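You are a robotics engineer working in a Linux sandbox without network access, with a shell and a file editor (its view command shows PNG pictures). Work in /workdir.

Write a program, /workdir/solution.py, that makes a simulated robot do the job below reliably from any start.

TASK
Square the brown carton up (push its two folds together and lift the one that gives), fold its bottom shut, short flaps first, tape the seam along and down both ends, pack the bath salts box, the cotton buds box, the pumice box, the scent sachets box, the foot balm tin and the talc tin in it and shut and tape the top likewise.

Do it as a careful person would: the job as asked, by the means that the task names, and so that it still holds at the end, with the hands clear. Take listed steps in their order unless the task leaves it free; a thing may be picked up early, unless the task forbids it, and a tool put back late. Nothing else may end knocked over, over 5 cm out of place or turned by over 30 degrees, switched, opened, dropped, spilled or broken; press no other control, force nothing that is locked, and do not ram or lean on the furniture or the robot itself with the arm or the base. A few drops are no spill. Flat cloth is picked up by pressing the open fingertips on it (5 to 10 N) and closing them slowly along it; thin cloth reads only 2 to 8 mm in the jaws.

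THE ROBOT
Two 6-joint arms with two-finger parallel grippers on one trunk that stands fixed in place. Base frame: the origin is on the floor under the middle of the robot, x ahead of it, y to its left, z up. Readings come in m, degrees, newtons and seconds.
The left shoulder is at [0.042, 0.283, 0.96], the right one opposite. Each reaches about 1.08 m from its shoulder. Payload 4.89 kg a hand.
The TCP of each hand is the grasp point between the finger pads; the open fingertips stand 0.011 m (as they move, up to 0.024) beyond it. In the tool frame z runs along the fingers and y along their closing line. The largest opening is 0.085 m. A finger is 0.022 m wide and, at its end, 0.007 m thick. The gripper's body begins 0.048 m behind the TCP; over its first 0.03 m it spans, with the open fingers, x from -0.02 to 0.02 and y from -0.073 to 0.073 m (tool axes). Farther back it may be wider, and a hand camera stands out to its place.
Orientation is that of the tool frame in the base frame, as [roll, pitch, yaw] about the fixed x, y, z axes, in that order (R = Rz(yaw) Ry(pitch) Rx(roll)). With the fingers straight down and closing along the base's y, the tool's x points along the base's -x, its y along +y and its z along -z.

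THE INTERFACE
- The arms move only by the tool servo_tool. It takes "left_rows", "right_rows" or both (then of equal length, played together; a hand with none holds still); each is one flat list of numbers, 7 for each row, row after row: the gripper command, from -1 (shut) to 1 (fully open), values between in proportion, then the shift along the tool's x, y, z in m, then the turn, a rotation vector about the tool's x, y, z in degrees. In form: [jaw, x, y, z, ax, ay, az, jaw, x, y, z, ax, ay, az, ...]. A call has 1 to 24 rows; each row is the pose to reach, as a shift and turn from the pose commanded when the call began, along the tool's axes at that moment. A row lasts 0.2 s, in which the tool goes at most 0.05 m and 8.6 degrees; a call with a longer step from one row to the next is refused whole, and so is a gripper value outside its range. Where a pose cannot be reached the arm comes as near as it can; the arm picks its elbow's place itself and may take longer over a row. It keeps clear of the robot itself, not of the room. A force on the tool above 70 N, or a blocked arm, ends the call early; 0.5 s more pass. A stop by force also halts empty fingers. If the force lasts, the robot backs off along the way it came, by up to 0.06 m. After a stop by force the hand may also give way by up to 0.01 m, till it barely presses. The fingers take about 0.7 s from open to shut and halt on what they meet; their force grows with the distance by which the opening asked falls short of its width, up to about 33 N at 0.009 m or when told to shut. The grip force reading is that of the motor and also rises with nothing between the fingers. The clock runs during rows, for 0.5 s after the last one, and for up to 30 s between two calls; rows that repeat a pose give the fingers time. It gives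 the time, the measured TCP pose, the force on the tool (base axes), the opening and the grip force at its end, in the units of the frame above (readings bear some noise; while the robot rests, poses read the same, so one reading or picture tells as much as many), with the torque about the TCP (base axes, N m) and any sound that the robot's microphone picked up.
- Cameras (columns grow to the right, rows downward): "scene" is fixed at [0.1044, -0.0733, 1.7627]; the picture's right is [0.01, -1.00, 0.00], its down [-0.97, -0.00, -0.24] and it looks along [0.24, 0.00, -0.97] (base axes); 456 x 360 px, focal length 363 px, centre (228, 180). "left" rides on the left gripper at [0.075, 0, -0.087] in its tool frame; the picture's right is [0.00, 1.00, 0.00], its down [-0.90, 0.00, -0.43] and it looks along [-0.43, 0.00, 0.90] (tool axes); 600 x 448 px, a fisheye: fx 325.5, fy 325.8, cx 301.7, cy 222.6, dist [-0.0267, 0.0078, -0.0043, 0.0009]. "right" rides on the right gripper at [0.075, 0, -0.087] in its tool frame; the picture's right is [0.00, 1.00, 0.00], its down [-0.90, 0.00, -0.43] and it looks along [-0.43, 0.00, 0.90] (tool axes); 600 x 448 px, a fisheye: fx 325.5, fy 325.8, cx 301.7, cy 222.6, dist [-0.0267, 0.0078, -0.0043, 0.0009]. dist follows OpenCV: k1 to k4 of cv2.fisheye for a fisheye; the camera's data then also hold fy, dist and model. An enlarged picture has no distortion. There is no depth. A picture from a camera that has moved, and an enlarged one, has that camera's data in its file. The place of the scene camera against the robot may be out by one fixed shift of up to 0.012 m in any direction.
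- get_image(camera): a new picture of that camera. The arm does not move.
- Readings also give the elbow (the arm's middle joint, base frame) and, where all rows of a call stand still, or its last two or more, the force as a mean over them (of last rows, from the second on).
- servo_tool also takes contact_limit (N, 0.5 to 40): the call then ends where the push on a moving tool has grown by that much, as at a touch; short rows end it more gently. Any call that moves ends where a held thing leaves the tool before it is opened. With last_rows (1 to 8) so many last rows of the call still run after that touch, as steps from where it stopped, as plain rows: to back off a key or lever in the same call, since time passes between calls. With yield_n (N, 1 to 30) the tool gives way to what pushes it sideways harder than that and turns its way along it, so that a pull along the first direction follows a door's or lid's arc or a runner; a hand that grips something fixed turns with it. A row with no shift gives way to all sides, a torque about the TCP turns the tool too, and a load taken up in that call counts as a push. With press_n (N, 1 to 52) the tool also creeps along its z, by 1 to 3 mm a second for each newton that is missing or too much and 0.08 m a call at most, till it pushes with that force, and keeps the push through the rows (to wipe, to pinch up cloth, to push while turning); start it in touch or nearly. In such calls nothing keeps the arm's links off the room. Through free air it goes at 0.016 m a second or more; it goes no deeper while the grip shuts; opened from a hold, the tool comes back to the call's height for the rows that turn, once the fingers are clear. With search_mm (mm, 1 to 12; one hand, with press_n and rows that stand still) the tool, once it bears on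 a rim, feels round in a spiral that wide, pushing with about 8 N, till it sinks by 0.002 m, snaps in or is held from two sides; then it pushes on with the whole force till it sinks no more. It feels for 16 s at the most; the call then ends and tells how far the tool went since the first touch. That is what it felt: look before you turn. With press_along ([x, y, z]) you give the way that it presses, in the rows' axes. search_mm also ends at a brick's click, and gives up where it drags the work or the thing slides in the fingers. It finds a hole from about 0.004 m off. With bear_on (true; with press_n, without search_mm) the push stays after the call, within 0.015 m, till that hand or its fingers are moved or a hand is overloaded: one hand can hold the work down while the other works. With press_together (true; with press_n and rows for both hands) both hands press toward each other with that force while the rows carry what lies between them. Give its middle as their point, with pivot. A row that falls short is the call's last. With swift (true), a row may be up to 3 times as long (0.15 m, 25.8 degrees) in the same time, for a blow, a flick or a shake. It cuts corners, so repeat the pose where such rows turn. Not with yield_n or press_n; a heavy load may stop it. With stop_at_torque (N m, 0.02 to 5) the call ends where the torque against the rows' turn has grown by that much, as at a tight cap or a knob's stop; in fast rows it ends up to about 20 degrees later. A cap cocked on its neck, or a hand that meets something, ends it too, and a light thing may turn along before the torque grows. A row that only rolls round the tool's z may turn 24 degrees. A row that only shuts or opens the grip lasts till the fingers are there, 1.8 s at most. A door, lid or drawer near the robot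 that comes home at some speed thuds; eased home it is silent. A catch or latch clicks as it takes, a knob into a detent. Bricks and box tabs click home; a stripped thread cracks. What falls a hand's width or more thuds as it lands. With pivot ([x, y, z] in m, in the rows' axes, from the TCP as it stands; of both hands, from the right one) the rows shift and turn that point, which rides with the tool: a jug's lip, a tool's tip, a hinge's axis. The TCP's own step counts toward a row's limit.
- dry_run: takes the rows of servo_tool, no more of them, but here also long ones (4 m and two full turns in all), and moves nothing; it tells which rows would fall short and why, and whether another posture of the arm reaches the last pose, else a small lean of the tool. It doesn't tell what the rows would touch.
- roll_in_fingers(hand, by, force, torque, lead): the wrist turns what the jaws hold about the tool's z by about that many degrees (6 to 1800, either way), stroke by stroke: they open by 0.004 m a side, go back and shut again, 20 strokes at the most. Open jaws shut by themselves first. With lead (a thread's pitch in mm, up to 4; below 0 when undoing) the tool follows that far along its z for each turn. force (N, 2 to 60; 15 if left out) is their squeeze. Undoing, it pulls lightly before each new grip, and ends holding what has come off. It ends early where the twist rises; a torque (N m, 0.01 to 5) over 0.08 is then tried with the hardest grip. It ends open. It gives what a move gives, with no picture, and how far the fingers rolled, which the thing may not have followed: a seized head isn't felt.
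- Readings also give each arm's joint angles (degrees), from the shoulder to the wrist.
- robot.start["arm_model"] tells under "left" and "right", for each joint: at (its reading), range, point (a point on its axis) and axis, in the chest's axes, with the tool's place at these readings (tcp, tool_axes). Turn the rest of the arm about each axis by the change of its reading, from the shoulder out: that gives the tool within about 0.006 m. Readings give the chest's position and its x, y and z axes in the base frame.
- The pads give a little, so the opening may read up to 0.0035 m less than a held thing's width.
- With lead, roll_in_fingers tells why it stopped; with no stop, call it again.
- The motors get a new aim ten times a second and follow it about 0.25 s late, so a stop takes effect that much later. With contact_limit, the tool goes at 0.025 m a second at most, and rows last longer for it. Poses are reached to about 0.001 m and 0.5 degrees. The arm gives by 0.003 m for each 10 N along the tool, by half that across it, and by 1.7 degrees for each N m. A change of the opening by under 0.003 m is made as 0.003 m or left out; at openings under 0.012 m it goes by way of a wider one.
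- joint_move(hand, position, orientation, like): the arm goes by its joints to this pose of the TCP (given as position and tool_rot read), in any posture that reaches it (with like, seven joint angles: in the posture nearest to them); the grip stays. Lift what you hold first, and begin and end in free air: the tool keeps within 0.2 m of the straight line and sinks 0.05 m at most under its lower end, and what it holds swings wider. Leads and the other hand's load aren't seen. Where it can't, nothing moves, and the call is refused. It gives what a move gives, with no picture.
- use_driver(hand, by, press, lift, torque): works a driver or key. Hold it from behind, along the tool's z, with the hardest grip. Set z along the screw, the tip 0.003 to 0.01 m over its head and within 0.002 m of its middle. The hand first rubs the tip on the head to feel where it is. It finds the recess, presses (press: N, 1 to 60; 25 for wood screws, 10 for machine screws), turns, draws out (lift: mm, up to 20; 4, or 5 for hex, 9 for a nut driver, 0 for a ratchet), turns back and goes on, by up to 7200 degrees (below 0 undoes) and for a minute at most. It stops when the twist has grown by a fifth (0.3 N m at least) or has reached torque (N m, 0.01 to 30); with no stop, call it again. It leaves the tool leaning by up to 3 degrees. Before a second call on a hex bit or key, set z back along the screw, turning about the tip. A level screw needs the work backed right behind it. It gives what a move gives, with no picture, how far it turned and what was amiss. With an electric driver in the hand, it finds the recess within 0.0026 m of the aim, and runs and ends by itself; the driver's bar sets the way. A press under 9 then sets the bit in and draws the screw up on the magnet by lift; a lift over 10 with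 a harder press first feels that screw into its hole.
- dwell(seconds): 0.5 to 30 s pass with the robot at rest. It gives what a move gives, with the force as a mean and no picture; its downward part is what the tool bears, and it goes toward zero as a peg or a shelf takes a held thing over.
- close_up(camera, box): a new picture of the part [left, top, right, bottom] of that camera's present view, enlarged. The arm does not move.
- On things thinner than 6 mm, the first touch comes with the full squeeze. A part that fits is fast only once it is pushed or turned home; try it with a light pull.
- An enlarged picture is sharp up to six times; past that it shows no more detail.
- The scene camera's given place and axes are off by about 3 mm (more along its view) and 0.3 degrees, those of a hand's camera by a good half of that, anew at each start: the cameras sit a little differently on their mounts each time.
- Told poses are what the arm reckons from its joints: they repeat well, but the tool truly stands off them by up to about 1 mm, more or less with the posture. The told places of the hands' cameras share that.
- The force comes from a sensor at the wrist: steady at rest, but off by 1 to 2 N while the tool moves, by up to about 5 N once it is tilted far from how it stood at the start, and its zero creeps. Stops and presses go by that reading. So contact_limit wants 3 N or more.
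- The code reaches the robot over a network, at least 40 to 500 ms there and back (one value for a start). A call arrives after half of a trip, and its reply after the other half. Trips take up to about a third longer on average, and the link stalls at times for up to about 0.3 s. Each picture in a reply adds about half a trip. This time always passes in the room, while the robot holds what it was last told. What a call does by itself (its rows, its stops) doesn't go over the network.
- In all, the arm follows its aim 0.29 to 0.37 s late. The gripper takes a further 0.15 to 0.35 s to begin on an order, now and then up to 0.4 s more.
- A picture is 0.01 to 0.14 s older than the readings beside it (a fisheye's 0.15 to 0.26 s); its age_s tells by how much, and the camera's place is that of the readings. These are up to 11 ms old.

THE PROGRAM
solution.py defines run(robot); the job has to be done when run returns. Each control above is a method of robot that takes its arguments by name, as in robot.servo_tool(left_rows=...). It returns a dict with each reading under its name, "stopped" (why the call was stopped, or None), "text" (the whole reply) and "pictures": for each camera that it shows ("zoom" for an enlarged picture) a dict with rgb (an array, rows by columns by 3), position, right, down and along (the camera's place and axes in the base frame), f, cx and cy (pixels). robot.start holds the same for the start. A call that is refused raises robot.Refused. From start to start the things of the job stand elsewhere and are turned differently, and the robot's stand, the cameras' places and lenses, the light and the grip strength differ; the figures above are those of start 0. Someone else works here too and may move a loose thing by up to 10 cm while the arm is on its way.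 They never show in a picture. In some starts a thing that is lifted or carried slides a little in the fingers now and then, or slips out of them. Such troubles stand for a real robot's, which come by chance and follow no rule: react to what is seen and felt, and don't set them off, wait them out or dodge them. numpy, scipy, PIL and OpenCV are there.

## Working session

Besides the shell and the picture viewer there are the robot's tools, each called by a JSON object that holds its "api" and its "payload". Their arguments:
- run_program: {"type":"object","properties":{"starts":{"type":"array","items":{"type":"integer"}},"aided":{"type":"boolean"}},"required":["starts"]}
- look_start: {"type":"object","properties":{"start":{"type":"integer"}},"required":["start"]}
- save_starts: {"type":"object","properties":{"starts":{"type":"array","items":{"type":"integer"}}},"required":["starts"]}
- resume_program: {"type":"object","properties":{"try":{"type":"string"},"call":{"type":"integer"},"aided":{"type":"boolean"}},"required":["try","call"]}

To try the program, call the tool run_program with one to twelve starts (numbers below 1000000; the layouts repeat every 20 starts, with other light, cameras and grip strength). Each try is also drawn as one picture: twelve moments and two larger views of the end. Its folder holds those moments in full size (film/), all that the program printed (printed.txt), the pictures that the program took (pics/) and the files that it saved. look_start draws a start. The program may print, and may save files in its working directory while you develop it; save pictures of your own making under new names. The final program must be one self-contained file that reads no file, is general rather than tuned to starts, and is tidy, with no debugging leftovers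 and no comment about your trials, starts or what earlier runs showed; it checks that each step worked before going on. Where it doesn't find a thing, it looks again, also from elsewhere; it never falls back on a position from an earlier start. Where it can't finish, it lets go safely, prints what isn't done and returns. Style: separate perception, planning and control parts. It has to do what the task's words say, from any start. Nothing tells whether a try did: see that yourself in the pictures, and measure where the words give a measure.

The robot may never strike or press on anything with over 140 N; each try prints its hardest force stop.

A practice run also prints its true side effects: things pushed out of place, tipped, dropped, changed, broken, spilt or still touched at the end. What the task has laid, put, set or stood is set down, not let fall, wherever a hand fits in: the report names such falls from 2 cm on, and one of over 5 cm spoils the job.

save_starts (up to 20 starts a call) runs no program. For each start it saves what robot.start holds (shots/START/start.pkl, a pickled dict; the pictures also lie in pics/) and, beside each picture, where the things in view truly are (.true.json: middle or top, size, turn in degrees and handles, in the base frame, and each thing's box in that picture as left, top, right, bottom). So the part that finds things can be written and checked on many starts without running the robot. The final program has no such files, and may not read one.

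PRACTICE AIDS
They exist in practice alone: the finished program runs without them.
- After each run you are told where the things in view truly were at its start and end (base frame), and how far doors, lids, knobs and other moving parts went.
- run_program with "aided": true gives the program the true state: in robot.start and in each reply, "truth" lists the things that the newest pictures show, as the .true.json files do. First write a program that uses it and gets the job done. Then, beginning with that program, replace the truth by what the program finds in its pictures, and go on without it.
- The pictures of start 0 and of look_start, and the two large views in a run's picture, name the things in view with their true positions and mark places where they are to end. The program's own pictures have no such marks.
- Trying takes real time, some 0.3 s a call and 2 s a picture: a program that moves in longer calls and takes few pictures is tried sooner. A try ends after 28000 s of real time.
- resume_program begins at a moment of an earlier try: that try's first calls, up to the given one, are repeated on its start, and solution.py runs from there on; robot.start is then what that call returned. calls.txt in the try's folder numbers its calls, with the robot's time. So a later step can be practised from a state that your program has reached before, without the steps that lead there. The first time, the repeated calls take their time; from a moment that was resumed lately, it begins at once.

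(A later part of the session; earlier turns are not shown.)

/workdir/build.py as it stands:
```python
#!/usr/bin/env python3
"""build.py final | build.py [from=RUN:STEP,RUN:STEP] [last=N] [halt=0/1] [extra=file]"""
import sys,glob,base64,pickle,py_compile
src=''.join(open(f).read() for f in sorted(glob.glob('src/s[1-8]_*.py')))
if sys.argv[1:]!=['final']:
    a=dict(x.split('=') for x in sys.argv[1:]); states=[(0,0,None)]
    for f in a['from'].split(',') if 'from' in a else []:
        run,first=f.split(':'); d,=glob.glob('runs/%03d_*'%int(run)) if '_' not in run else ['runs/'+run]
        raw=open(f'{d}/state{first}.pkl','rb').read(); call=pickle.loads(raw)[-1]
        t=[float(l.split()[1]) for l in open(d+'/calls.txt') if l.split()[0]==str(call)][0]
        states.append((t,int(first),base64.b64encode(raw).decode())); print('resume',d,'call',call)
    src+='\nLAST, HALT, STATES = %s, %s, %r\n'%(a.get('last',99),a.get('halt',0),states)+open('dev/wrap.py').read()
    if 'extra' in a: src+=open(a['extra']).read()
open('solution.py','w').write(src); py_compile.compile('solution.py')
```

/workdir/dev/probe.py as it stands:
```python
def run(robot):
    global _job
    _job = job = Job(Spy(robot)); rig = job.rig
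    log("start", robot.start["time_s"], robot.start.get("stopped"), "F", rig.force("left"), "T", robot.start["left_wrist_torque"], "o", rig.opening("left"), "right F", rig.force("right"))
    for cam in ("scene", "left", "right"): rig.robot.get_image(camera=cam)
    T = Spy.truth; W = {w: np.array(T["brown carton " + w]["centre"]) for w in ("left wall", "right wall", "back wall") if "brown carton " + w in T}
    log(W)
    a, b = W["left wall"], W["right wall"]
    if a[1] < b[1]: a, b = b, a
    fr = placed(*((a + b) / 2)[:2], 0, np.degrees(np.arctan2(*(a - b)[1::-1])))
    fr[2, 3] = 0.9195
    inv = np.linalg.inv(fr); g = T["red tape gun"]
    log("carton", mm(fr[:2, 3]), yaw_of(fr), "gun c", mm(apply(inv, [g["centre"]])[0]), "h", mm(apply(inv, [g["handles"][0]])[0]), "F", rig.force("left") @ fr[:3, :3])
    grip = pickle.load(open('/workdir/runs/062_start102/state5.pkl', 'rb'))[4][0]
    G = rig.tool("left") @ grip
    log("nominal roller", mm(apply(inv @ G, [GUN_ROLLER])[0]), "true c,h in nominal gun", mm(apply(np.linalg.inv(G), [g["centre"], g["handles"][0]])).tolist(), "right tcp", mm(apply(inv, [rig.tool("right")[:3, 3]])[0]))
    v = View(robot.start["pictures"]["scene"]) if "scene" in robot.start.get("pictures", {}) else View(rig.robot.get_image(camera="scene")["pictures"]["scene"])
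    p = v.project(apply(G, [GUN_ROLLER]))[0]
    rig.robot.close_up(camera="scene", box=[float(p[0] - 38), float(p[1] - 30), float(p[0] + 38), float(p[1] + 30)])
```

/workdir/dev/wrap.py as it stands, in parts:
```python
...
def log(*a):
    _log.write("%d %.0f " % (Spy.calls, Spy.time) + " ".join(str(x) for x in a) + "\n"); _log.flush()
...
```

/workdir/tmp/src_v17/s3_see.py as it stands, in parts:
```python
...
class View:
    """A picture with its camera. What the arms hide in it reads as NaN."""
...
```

```bash
cd /workdir && sed -n '/STEP 5/,$p' runs/072_start113/log.txt | grep -v "near sup\|search sup" | cut -c1-170 | sed -n 14,52p; grep "tape_seen" runs/072_start113/log.txt; python3 tmp/tl.py 072_start113 112 135;  sed -n 1,118p src/s7_rig.py
```

```text
107 298 tape/take_gun l z807 e0.3 F[ 0.   0.1 -0.3] T[-0.4  0.3  0. ] o54.8 g0
108 300 tape/take_gun l z777 e0.5 F[-0.4 -0.2 -0.7] T[-0.1 -0.5  0. ] o54.8 g0
109 302 tape/take_gun/grip l z776 e0.6 F[-1.1 -0.5 -0.5] T[0.7 0.  0.4] o21.8 g32
110 302 gauge du -0.0 dw -0.0 true du 0.8 dw 0.1
111 307 tape/take_gun l z832 e0.5 F[-0.3 -0.8 -4.4] T[-1.6  2.1 -0.2] o21.8 g32
112 309 tape/take_gun l z902 e0.4 F[-0.3 -0.6 -6.2] T[-2.3  2.5  0. ] o21.8 g32
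116 330   route ok crossing ['left'] [ 0.  -0.1  0.3  0.2  0.3  0.2 -0.1  0.2 -0.1 -0.   0.1 -0.2]
117 330 gauge du -0.6 dw -0.9 true du 2.1 dw -6.1
120 330 find_carton sup 0.74 merit 2.59 [417.8 133.2] yaw -120.9 skew 0.0 roll -180 [0 0] [85 48] moved [ 0.2 -0.7] |  c[418.5 136.5 874. ] dir 59.7 c[418.5 136.5 874. ] 
120 330 find_carton sup 0.75 merit 2.66 [417.8 133.1] yaw -120.9 skew 0.0 roll -180 [0 0] [85 48] moved [ 0.2 -0.8] |  c[418.5 136.5 874. ] dir 59.7 c[418.5 136.5 874. ] 
121 336 tape/lay_strip/hold_down r z945 e4.7 F[-1.4 -2.2  9.6] T[0.  1.4 0.2] o79.9 g3
122 340 tape/lay_strip/hold_down bear z936 F[ 0.7 -0.4 22.6] T[-1.7  1.   0.4]
123 343 tape/lay_strip/land/go l z980 e0.8 F[-0.3 -1.8 -4.6] T[-1.3 -0.4  2.4] o21.8 g32
124 344 tape/lay_strip/land/go l z980 e1.1 F[-0.2 -0.7 -4.6] T[-1.2 -0.3  1.3] o21.8 g32
125 346 tape/lay_strip/land/go l z980 e0.3 F[ 0.1 -1.  -4.7] T[-1.2 -0.3  1.4] o21.8 g32
125 346   ROLLER land offset [-6.  0.  0.]
126 348 tape/lay_strip/press/go l z984 e0.5 F[-0.8 -1.3 -4.9] T[-1.3 -0.9  2.2] o21.8 g31
127 349 tape/lay_strip/press/go l z985 e1.3 F[-1.3 -3.4 -4.6] T[-3.   0.5  1.9] o21.8 g32
128 351 tape/lay_strip/press/go l z985 e1.7 F[-2.9 -5.2 -4.4] T[-6.1  1.6  0. ] o21.8 g32
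129 353 tape/lay_strip/press/go l z992 e1.1 F[-2.2 -4.5 -5.2] T[-6.1  2.3  0.7] o21.8 g32
130 354 tape/lay_strip/press/go l z993 e1.8 F[-2.9 -6.  -4.8] T[-7.   2.2  0.3] o21.8 g32
131 357 tape/lay_strip/press/go l z1016 e1.6 F[-2.5 -4.3 -5.5] T[-6.   1.8  1.3] o22.6 g32
132 358 tape/lay_strip/press/go l z1016 e2.4 F[-2.8 -5.5 -4.5] T[-6.3  2.2  0.4] o22.6 g32
133 360 tape/lay_strip/press/go l z1039 e1.6 F[-2.7 -6.2 -5.3] T[-7.2  1.9  0.8] o22.6 g32
133 360   ROLLER press offset [2.1 0.  0. ]
134 366 tape/lay_strip/go l z1095 e1.1 F[-0.2 -1.6 -4.2] T[-0.3 -0.4  2.2] o21.8 g32
135 367 tape/lay_strip/land/go l z1095 e1.7 F[-0.2 -1.5 -4. ] T[ 0.  -0.2  1.9] o21.8 g32
136 369 tape/lay_strip/land/go l z1097 e1.0 F[-0.3 -1.  -4.7] T[-0.6 -0.9  1.2] o21.8 g32
136 369   ROLLER land offset [2.1 0.  3. ]
137 371 tape/lay_strip/press/go l z1086 e1.9 F[ 0.  -1.6  1. ] T[ 4.4 -2.5  1. ] o21.8 g32
138 373 tape/lay_strip/press/go l z1086 e1.8 F[-0.2 -2.3 -0.1] T[ 3.3 -1.9  2.3] o21.8 g32
139 374 tape/lay_strip/press/go l z1085 e2.4 F[-0.2 -2.2  2. ] T[ 5.3 -3.6  1.6] o21.8 g32
140 377 tape/lay_strip/press/go l z1084 e1.9 F[ 0.1 -1.3 -0.1] T[ 4.6 -2.8  1.7] o21.8 g32
141 378 tape/lay_strip/press/go l z1083 e2.6 F[-0.6 -1.8  2.6] T[ 6.  -3.7  1.2] o21.8 g32
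141 378   ROLLER press offset [ 2.1  0.  -0.5]
142 381 tape/lay_strip/back_off r z985 e10.8 F[ 0.7 -0.3 -0.4] T[ 0.4  1.4 -0.1] o85.0 g0
145 391 tape/lay_strip/hold_down r z954 e0.8 F[ 1.8  2.2 -0.9] T[-2.6  3.5  2.6] o13.3 g0
146 395 tape/lay_strip/hold_down bear z952 F[-1.2  0.5 22.9] T[-3.8  5.5  3. ]
147 396 tape/lay_strip/press/go l z1083 e2.2 F[ 0.4 -0.7  0.9] T[ 5.4 -5.4  1.1] o22.6 g32
180 481 tape_seen [1.0, 1.0, 1.0] (0.0s)
112:1.8 113:11.2 114:2.2 115:4.8 116:2.8 117* 118* 119* 120* 121:5.4 122:4.1 123:2.4 124:1.6 125:1.6 126:1.9 127:1.6 128:1.6 129:1.7 130:1.6 131:2.3 132:1.6 133:2.3 134:5.0 135:1.6
# ======================================================================================
# Control: the robot
# ======================================================================================

ROW_SHIFT, ROW_TURN, ROWS_A_CALL = 0.04, 8.0, 24


class Rig:
    """The robot's controls in terms of keys, with its latest readings."""

    def __init__(self, robot):
        self.robot, self.reading = robot, robot.start
        self.loads, self.on_edge = dict.fromkeys(HANDS), False
        self.aim = {hand: Key(self.tool(hand), self.opening(hand)) for hand in HANDS}

    def tool(self, hand):
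        axes = Rotation.from_euler("xyz", self.reading[hand + "_tool_rot"], degrees=True).as_matrix()
        return pose(self.reading[hand + "_position"], axes)

    def joints(self, hand):
        return np.delete(self.reading[hand + "_joint angles"], 2)

    def force(self, hand):
        return np.array(self.reading[hand + "_ft_force"])

    def opening(self, hand):
        return min(self.reading[hand + "_opening"], MOST_OPEN)

    def holds(self, hand):
        return self.reading[hand + "_grasp_force"] > 6 and self.opening(hand) > 0.012

    def arm(self, hand):
        return Arm(hand, self.joints(hand)[None], self.opening(hand), self.loads[hand])

    def free_share(self, hand, shift):
        """How much of a shift a hand can make before its arm comes too near to the other."""
        shares = np.linspace(0, 1, 11)
        tools = np.array([pose(share * shift) for share in shares]) @ self.tool(hand)
        joints = inverse(hand, tools, np.sign(self.joints(hand)[4]))
        gaps = Arm(hand, joints, self.opening(hand), self.loads[hand]).gap(self.arm(OTHER[hand]))
        return shares[np.argmin(np.append(gaps >= min(gaps[0], 0) - 0.002, False)) - 1]

    def settle(self, *hands):
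        """Take the poses as read for the commanded ones."""
        for hand in hands:
            self.aim[hand] = Key(self.tool(hand), self.aim[hand].opening)

    def send(self, rows, **limits):
        """One call. Gives why it ended early, if so."""
        def numbers(start, key):
            return [2 * key.opening / MOST_OPEN - 1, *np.concatenate(difference(start.tool, key.tool))]

        lists = {hand + "_rows": [float(value) for row in rows for value in numbers(self.aim[hand], row[hand])]
                 for hand in rows[0]}
        self.reading = self.robot.servo_tool(**lists, **limits)
        self.aim.update(rows[-1])
        stop = self.reading["stopped"] or ("out of reach" if "hand out of reach" in self.reading["text"] else None)
        if stop:
            self.settle(*HANDS)
        return stop

    def paced(self, rows, step, rest):
        """Fill in rows so that none is longer than step, and add some at rest."""
        state = {hand: self.aim[hand] for hand in HANDS if any(hand in row for row in rows)}
        filled = []
        for row in rows:
            row = {**state, **row}
            count = max(max(np.divide(apart(state[hand].tool, row[hand].tool), (step, ROW_TURN))) for hand in row)
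            filled += [{hand: Key(blend(state[hand].tool, row[hand].tool, share), row[hand].opening) for hand in row}
                       for share in np.linspace(0, 1, int(count) + 2)[1:]]
            state = row
        return filled + [state] * rest

    def play(self, rows, step=ROW_SHIFT, rest=0, touch=None):
        """Go through rows. With touch, end where the hands meet that force, and tell if they did."""
        limits = {"contact_limit": touch} if touch else {}
        waiting = self.paced(rows, step, rest)
        while waiting:
            sent, waiting = waiting[:ROWS_A_CALL], waiting[ROWS_A_CALL:]
            stop = self.send(sent, **limits)
            if not stop:
                continue
            lost = re.search(r"row (\d+) \((\w+) hand\): the held thing left", stop)
            if lost and self.loads[lost[2]] is None:        # a hand that only pressed on something left it
                waiting = self.paced(sent[int(lost[1]) - 1:] + waiting, step, 0)
            elif touch and "changed" in stop:
                return True
            else:
                raise (OutOfReach if "out of reach" in self.reading["text"] else Setback)(stop)
        return False

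    def grip(self, hand, opening):
        self.play([{hand: moved(self.aim[hand], opening=opening)}], rest=3)

    def bear(self, hand, force):
        """Press down with a hand and leave it pressing; force is as the wrist reads it."""
        along = (self.aim[hand].tool[:3, :3].T @ -Z).tolist()
        self.send([{hand: self.aim[hand]}] * 12, press_n=float(force), press_along=along, bear_on=True)
        self.settle(hand)

    def back_off(self, hand, shift):
        """Take a hand out of touch; empty fingers open a little as they go."""
        self.settle(hand)
        opening = min(self.aim[hand].opening + 0.005 * (self.loads[hand] is None), MOST_OPEN)
        loose = moved(self.aim[hand], opening=opening)
        self.play([{hand: loose}] * 2 + [{hand: moved(loose, shift)}], step=0.02, rest=2)
        self.settle(hand)

    def travel(self, goals, boxes, openings=None, board=None):
        """Go through free air to joint angles; a hand that holds something keeps its grip."""
        openings = {hand: key.opening if self.loads[hand] is not None else (openings or {}).get(hand, key.opening)
                    for hand, key in self.aim.items()}
        widths = {hand: max(openings[hand], self.opening(hand)) for hand in HANDS}
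        for _ in range(5):
            start = np.array([self.joints(hand) for hand in HANDS])
            goal = np.array([goals.get(hand, self.joints(hand)) for hand in HANDS])
            path = Router(start, goal, widths, self.loads, self.on_edge, boxes, board).route()
            if self.follow(path, {hand: openings[hand] for hand in goals}):
```

```bash
cd /workdir && sed -e 's#062_start102/state5#072_start113/state5#' dev/probe.py > dev/probe3.py && python3 - <<'EOF'
p='/workdir/dev/probe3.py'; s=open(p).read()
s=s.replace('    for cam in','    log(robot.start["text"])\n    for cam in')
s=s[:s.index('    v = View(robot.start')]
open(p,'w').write(s)
EOF
./build.py extra=dev/probe3.py
```

```text
(no output)
```

{"api": "resume_program", "payload": {"try": "071_start113", "call": 124, "aided": true}}

```text
start 113: the program ran to its end; ended at 351 s after 3 calls; force stops 0; side effects: gift carton back bottom is still touched; gift carton front bottom is still touched; tape gun is still touched; picture: runs/073_start113/film.png
truly, at the start (base frame, m): brown carton middle [0.38, 0.204, 0.75], turned -90.0 degrees; bath salts box middle [0.477, -0.196, 0.766], turned 2.0 degrees; brown carton inside top [0.335, 0.203, 0.826], turned -90.0 degrees; cotton buds box middle [0.446, -0.107, 0.764], turned -89.0 degrees; pumice box middle [0.374, -0.2, 0.762], turned -170.0 degrees; scent sachets box middle [0.316, -0.116, 0.763], turned -53.0 degrees; foot balm tin middle [0.352, -0.272, 0.763], turned 174.0 degrees; talc tin middle [0.233, -0.154, 0.767], turned -117.0 degrees; carton leaflet middle [0.727, 0.012, 0.873], turned -85.0 degrees; brown carton left top flap middle [0.464, 0.239, 0.756], turned to 0.0 degrees (shut 90.0,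 open 0.0); brown carton front top flap middle [0.468, 0.204, 0.75], turned to 0.0 degrees (shut 90.0, open 0.0); brown carton right top flap middle [0.465, 0.019, 0.752], turned to -0.0 degrees (shut 90.0, open 0.0); red tape gun middle [0.39, 0.465, 0.777], turned -2.0 degrees; brown carton back top flap middle [0.469, 0.054, 0.759], turned to 0.0 degrees (shut 90.0, open 0.0); brown carton right wall middle [0.38, 0.018, 0.752], turned to 2.0 degrees (shut 90.0, open 0.0); brown carton left wall middle [0.379, 0.239, 0.756], turned to 2.0 degrees (shut 90.0, open 0.0)
truly, at the end (base frame, m): brown carton middle [0.352, 0.177, 0.874], turned -120.0 degrees; bath salts box middle [0.477, -0.196, 0.766], turned 2.0 degrees; brown carton inside top [0.419, 0.138, 0.919], turned -120.0 degrees; cotton buds box middle [0.446, -0.107, 0.764], turned -89.0 degrees; pumice box middle [0.374, -0.2, 0.762], turned -170.0 degrees; scent sachets box middle [0.316, -0.116, 0.763], turned -53.0 degrees; foot balm tin middle [0.352, -0.272, 0.763], turned 174.0 degrees; talc tin middle [0.233, -0.154, 0.767], turned -117.0 degrees; brown carton left bottom flap middle [0.456, 0.202, 0.921], turned to 90.0 degrees (shut 90.0, open 0.0); brown carton back bottom flap middle [0.452, 0.119, 0.925], turned to 90.3 degrees (shut 90.0, open 0.0); brown carton front bottom flap middle [0.385, 0.158, 0.925], turned to 90.3 degrees (shut 90.0, open 0.0); red tape gun middle [0.301, -0.089, 0.968], turned 57.0 degrees; brown carton back wall middle [0.485, 0.1, 0.874], turned to 90.1 degrees (shut 90.0, open 0.0); brown carton right bottom flap middle [0.382, 0.075, 0.921], turned to 90.0 degrees (shut 90.0, open 0.0); brown carton left top flap middle [0.475, 0.235, 0.789], turned to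 0.0 degrees (shut 90.0, open 0.0); brown carton right wall middle [0.363, 0.042, 0.874], turned to 89.9 degrees (shut 90.0, open 0.0)
truly, parts that move: brown carton left top flap turns from 90 (shut) to 0 (open) degrees: 0 at the start, 0 to 0 on the way, 0 at the end; brown carton front top flap turns from 90 (shut) to 0 (open) degrees: 0 at the start, -1.9 to 1.3 on the way, -0.2 at the end; brown carton right top flap turns from 90 (shut) to 0 (open) degrees: -0 at the start, -0 to -0 on the way, -0 at the end; brown carton back top flap turns from 90 (shut) to 0 (open) degrees: 0 at the start, 0 to 1.6 on the way, 1.3 at the end; brown carton right wall turns from 90 (shut) to 0 (open) degrees: 2 at the start, 2 to 127.1 on the way, 89.9 at the end; brown carton left wall turns from 90 (shut) to 0 (open) degrees: 2 at the start, 2 to 127.1 on the way, 89.9 at the end; brown carton left bottom flap turns from 90 (shut) to 0 (open) degrees: 0 at the start, 0 to 143.9 on the way, 90 at the end; brown carton front bottom flap turns from 90 (shut) to 0 (open) degrees: 0 at the start, 0 to 90.3 on the way, 90.3 at the end
```

```bash
cd /workdir && cut -c1-250 runs/073_start113/log.txt; cat tmp/lat.py | head -30; grep -n "def rolling" -B8 -A14 src/s5_moves.py
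```

```text
0 0 start 350.2 None F [-2.2 -4.1 -4.8] T [-0.5, 0.2, 0.22] o 0.0218 right F [ 1.9  1.7 23.7]
0 0 time_s: 350.2
left_position: [0.2898, -0.1017, 1.0154]
left_tool_rot: [-91.8, -48.9, -116.8]
left_ft_force: [-2.2, -4.1, -4.8]
left_mean force: [-2.11, -4.08, -5.13]
left_wrist_torque: [-0.5, 0.2, 0.22]
left_opening: 0.0218
left_grasp_force: 31.7
left_joint angles: [68.5, 12.2, 0.0, 118.4, 39.1, -130.4, -40.1]
left_elbow: [0.0871, 0.334, 1.3751]
right_position: [0.4422, 0.1791, 0.9346]
right_tool_rot: [-179.7, 0.5, -118.8]
right_ft_force: [1.9, 1.7, 23.7]
right_mean force: [0.16, 0.47, 24.06]
right_still pressing with: 24.2
right_wrist_torque: [-0.08, 0.11, 0.02]
right_opening: 0.0873
right_grasp_force: 13.9
right_joint angles: [46.6, 32.8, 0.0, 78.3, 111.7, 90.2, -14.6]
right_elbow: [0.213, -0.2479, 1.3172]
left joints allow a turn about the tool's z of: [130.0, -210.0]
chest position: [-0.0003, -0.0002, 0.9601]
chest axes: [[1.0, 0.0, 0.0003], [0.0, 1.0, 0.0002], [-0.0003, -0.0002, 1.0]]
3 0 {'left wall': array([0.5, 0.2, 0.9]), 'right wall': array([0.4, 0. , 0.9]), 'back wall': array([0.5, 0.1, 0.9])}
3 0 carton [419.  138.5] 59.872940183221345 gun c [-256.   -12.1   48.5] h [-303.3   -8.3  131.5] F [-4.7 -0.2 -4.8]
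3 0 nominal roller [-127.3   -1.4  -20.3] true c,h in nominal gun [[4.5, 2.2, -4.9], [-88.9, -16.8, 2.3]] right tcp [46.8  0.3 15.1]
exec(open('tmp/pt.py').read())
import os,re,sys
for d in sorted(glob.glob('runs/04[4-9]_start*')+glob.glob('runs/05[0-9]_start*')+glob.glob('runs/06*_start*')):
    if len(sys.argv)>1 and not any(a in d for a in sys.argv[1:]): continue
    if not os.path.exists(d+'/log.txt'): continue
    lines=open(d+'/log.txt').read().split('\n')
    G=[(int(l.split()[0]),[float(x) for x in re.findall(r'-?\d+\.\d',l)]) for l in lines if ' gauge ' in l and 'true' in l]
    if not G: continue
    S=[(int(l.split()[0]),re.search(r'\[.*\]',l)[0]) for l in lines if 'tape_seen' in l]
    last=None; out=[]
    for n,g in G:
        f=d+'/v%04d.pkl'%n
        if not os.path.exists(f): continue
        v=pickle.load(open(f,'rb'))
        if 'lay_strip' not in v['who']: continue
        T={t['name']:t for t in v['truth']}
        # carton truth: nearest later picture with both end walls
        C=None
        for f2 in sorted(glob.glob(d+'/v*.pkl')):
            if int(f2[-8:-4])<n: continue
            T2={t['name']:t for t in pickle.load(open(f2,'rb'))['truth'] or []}
            if 'brown carton left wall' in T2 and 'brown carton right wall' in T2: C=[np.array(T2['brown carton %s wall'%s]['centre']) for s in('left','right')]; break
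        if C is None or 'red tape gun' not in T: continue
        u=unit((C[0]-C[1])*(1,1,0)); w=np.cross(Z,u); c=np.array(T['red tape gun']['centre']); h=np.array(T['red tape gun']['handles'][0])
        mid=(C[0]+C[1])/2; lc,lh=(c-mid)@w,(h-mid)@w
        out.append('#%d g%.0f t%.0f du%.0f s%.0f lat c%.0f h%.0f R%.0f'%(n,g[1],g[3],g[2],(c-mid)@u*1e3,lc*1e3,lh*1e3,(lc+(lc-lh)*1.5)*1e3))
        if (c-mid)@u>-0.05: print(d[5:],' | '.join(out),next((s for m,s in S if m>n),'')); out=[]
256-            for bend in (1, -1) for end in ends]
257-
258-
259-def gun_axes(slope):
260-    """slope is the angle by which the gun points below the direction of the stroke."""
261-    return np.column_stack([X * cos(slope) - Z * sin(slope), -X * sin(slope) - Z * cos(slope), Y])
262-
263-
264:def rolling(in_hand, along, height, slope, push=0 * Z):
265-    """The left hand with the gun's roller at a place on the seam's plane, pushing with a force."""
266-    gun = pose(X * along + Z * height, gun_axes(slope)) @ pose(-GUN_ROLLER)
267-    return {"left": Key(pose(gun_give(slope) @ push) @ gun @ np.linalg.inv(in_hand), 0.0)}
268-
269-
270-def gun_give(slope):
271-    """How far the hand must go past the touch for each newton of push."""
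272-    lever = gun_axes(slope) @ unit(GUN_ROLLER - GUN_GRIP)
273-    return GIVE_ACROSS * np.eye(3) + (GIVE_ALONG - GIVE_ACROSS) * np.outer(lever, lever)
274-
275-
276-def holding(along, across, heading, lean, camera, opening):
277-    """The right hand with the lowest edges of its fingertips on the shut flaps."""
278-    back, side = leaning(X * cos(heading) + Y * sin(heading), lean)
```

```bash
cd /workdir && ./build.py final && cmp solution.py tmp/solution_v17_final.py; df -h /workdir | tail -1
```

```text
/dev/vda        252G   11G   71G  13% /
```

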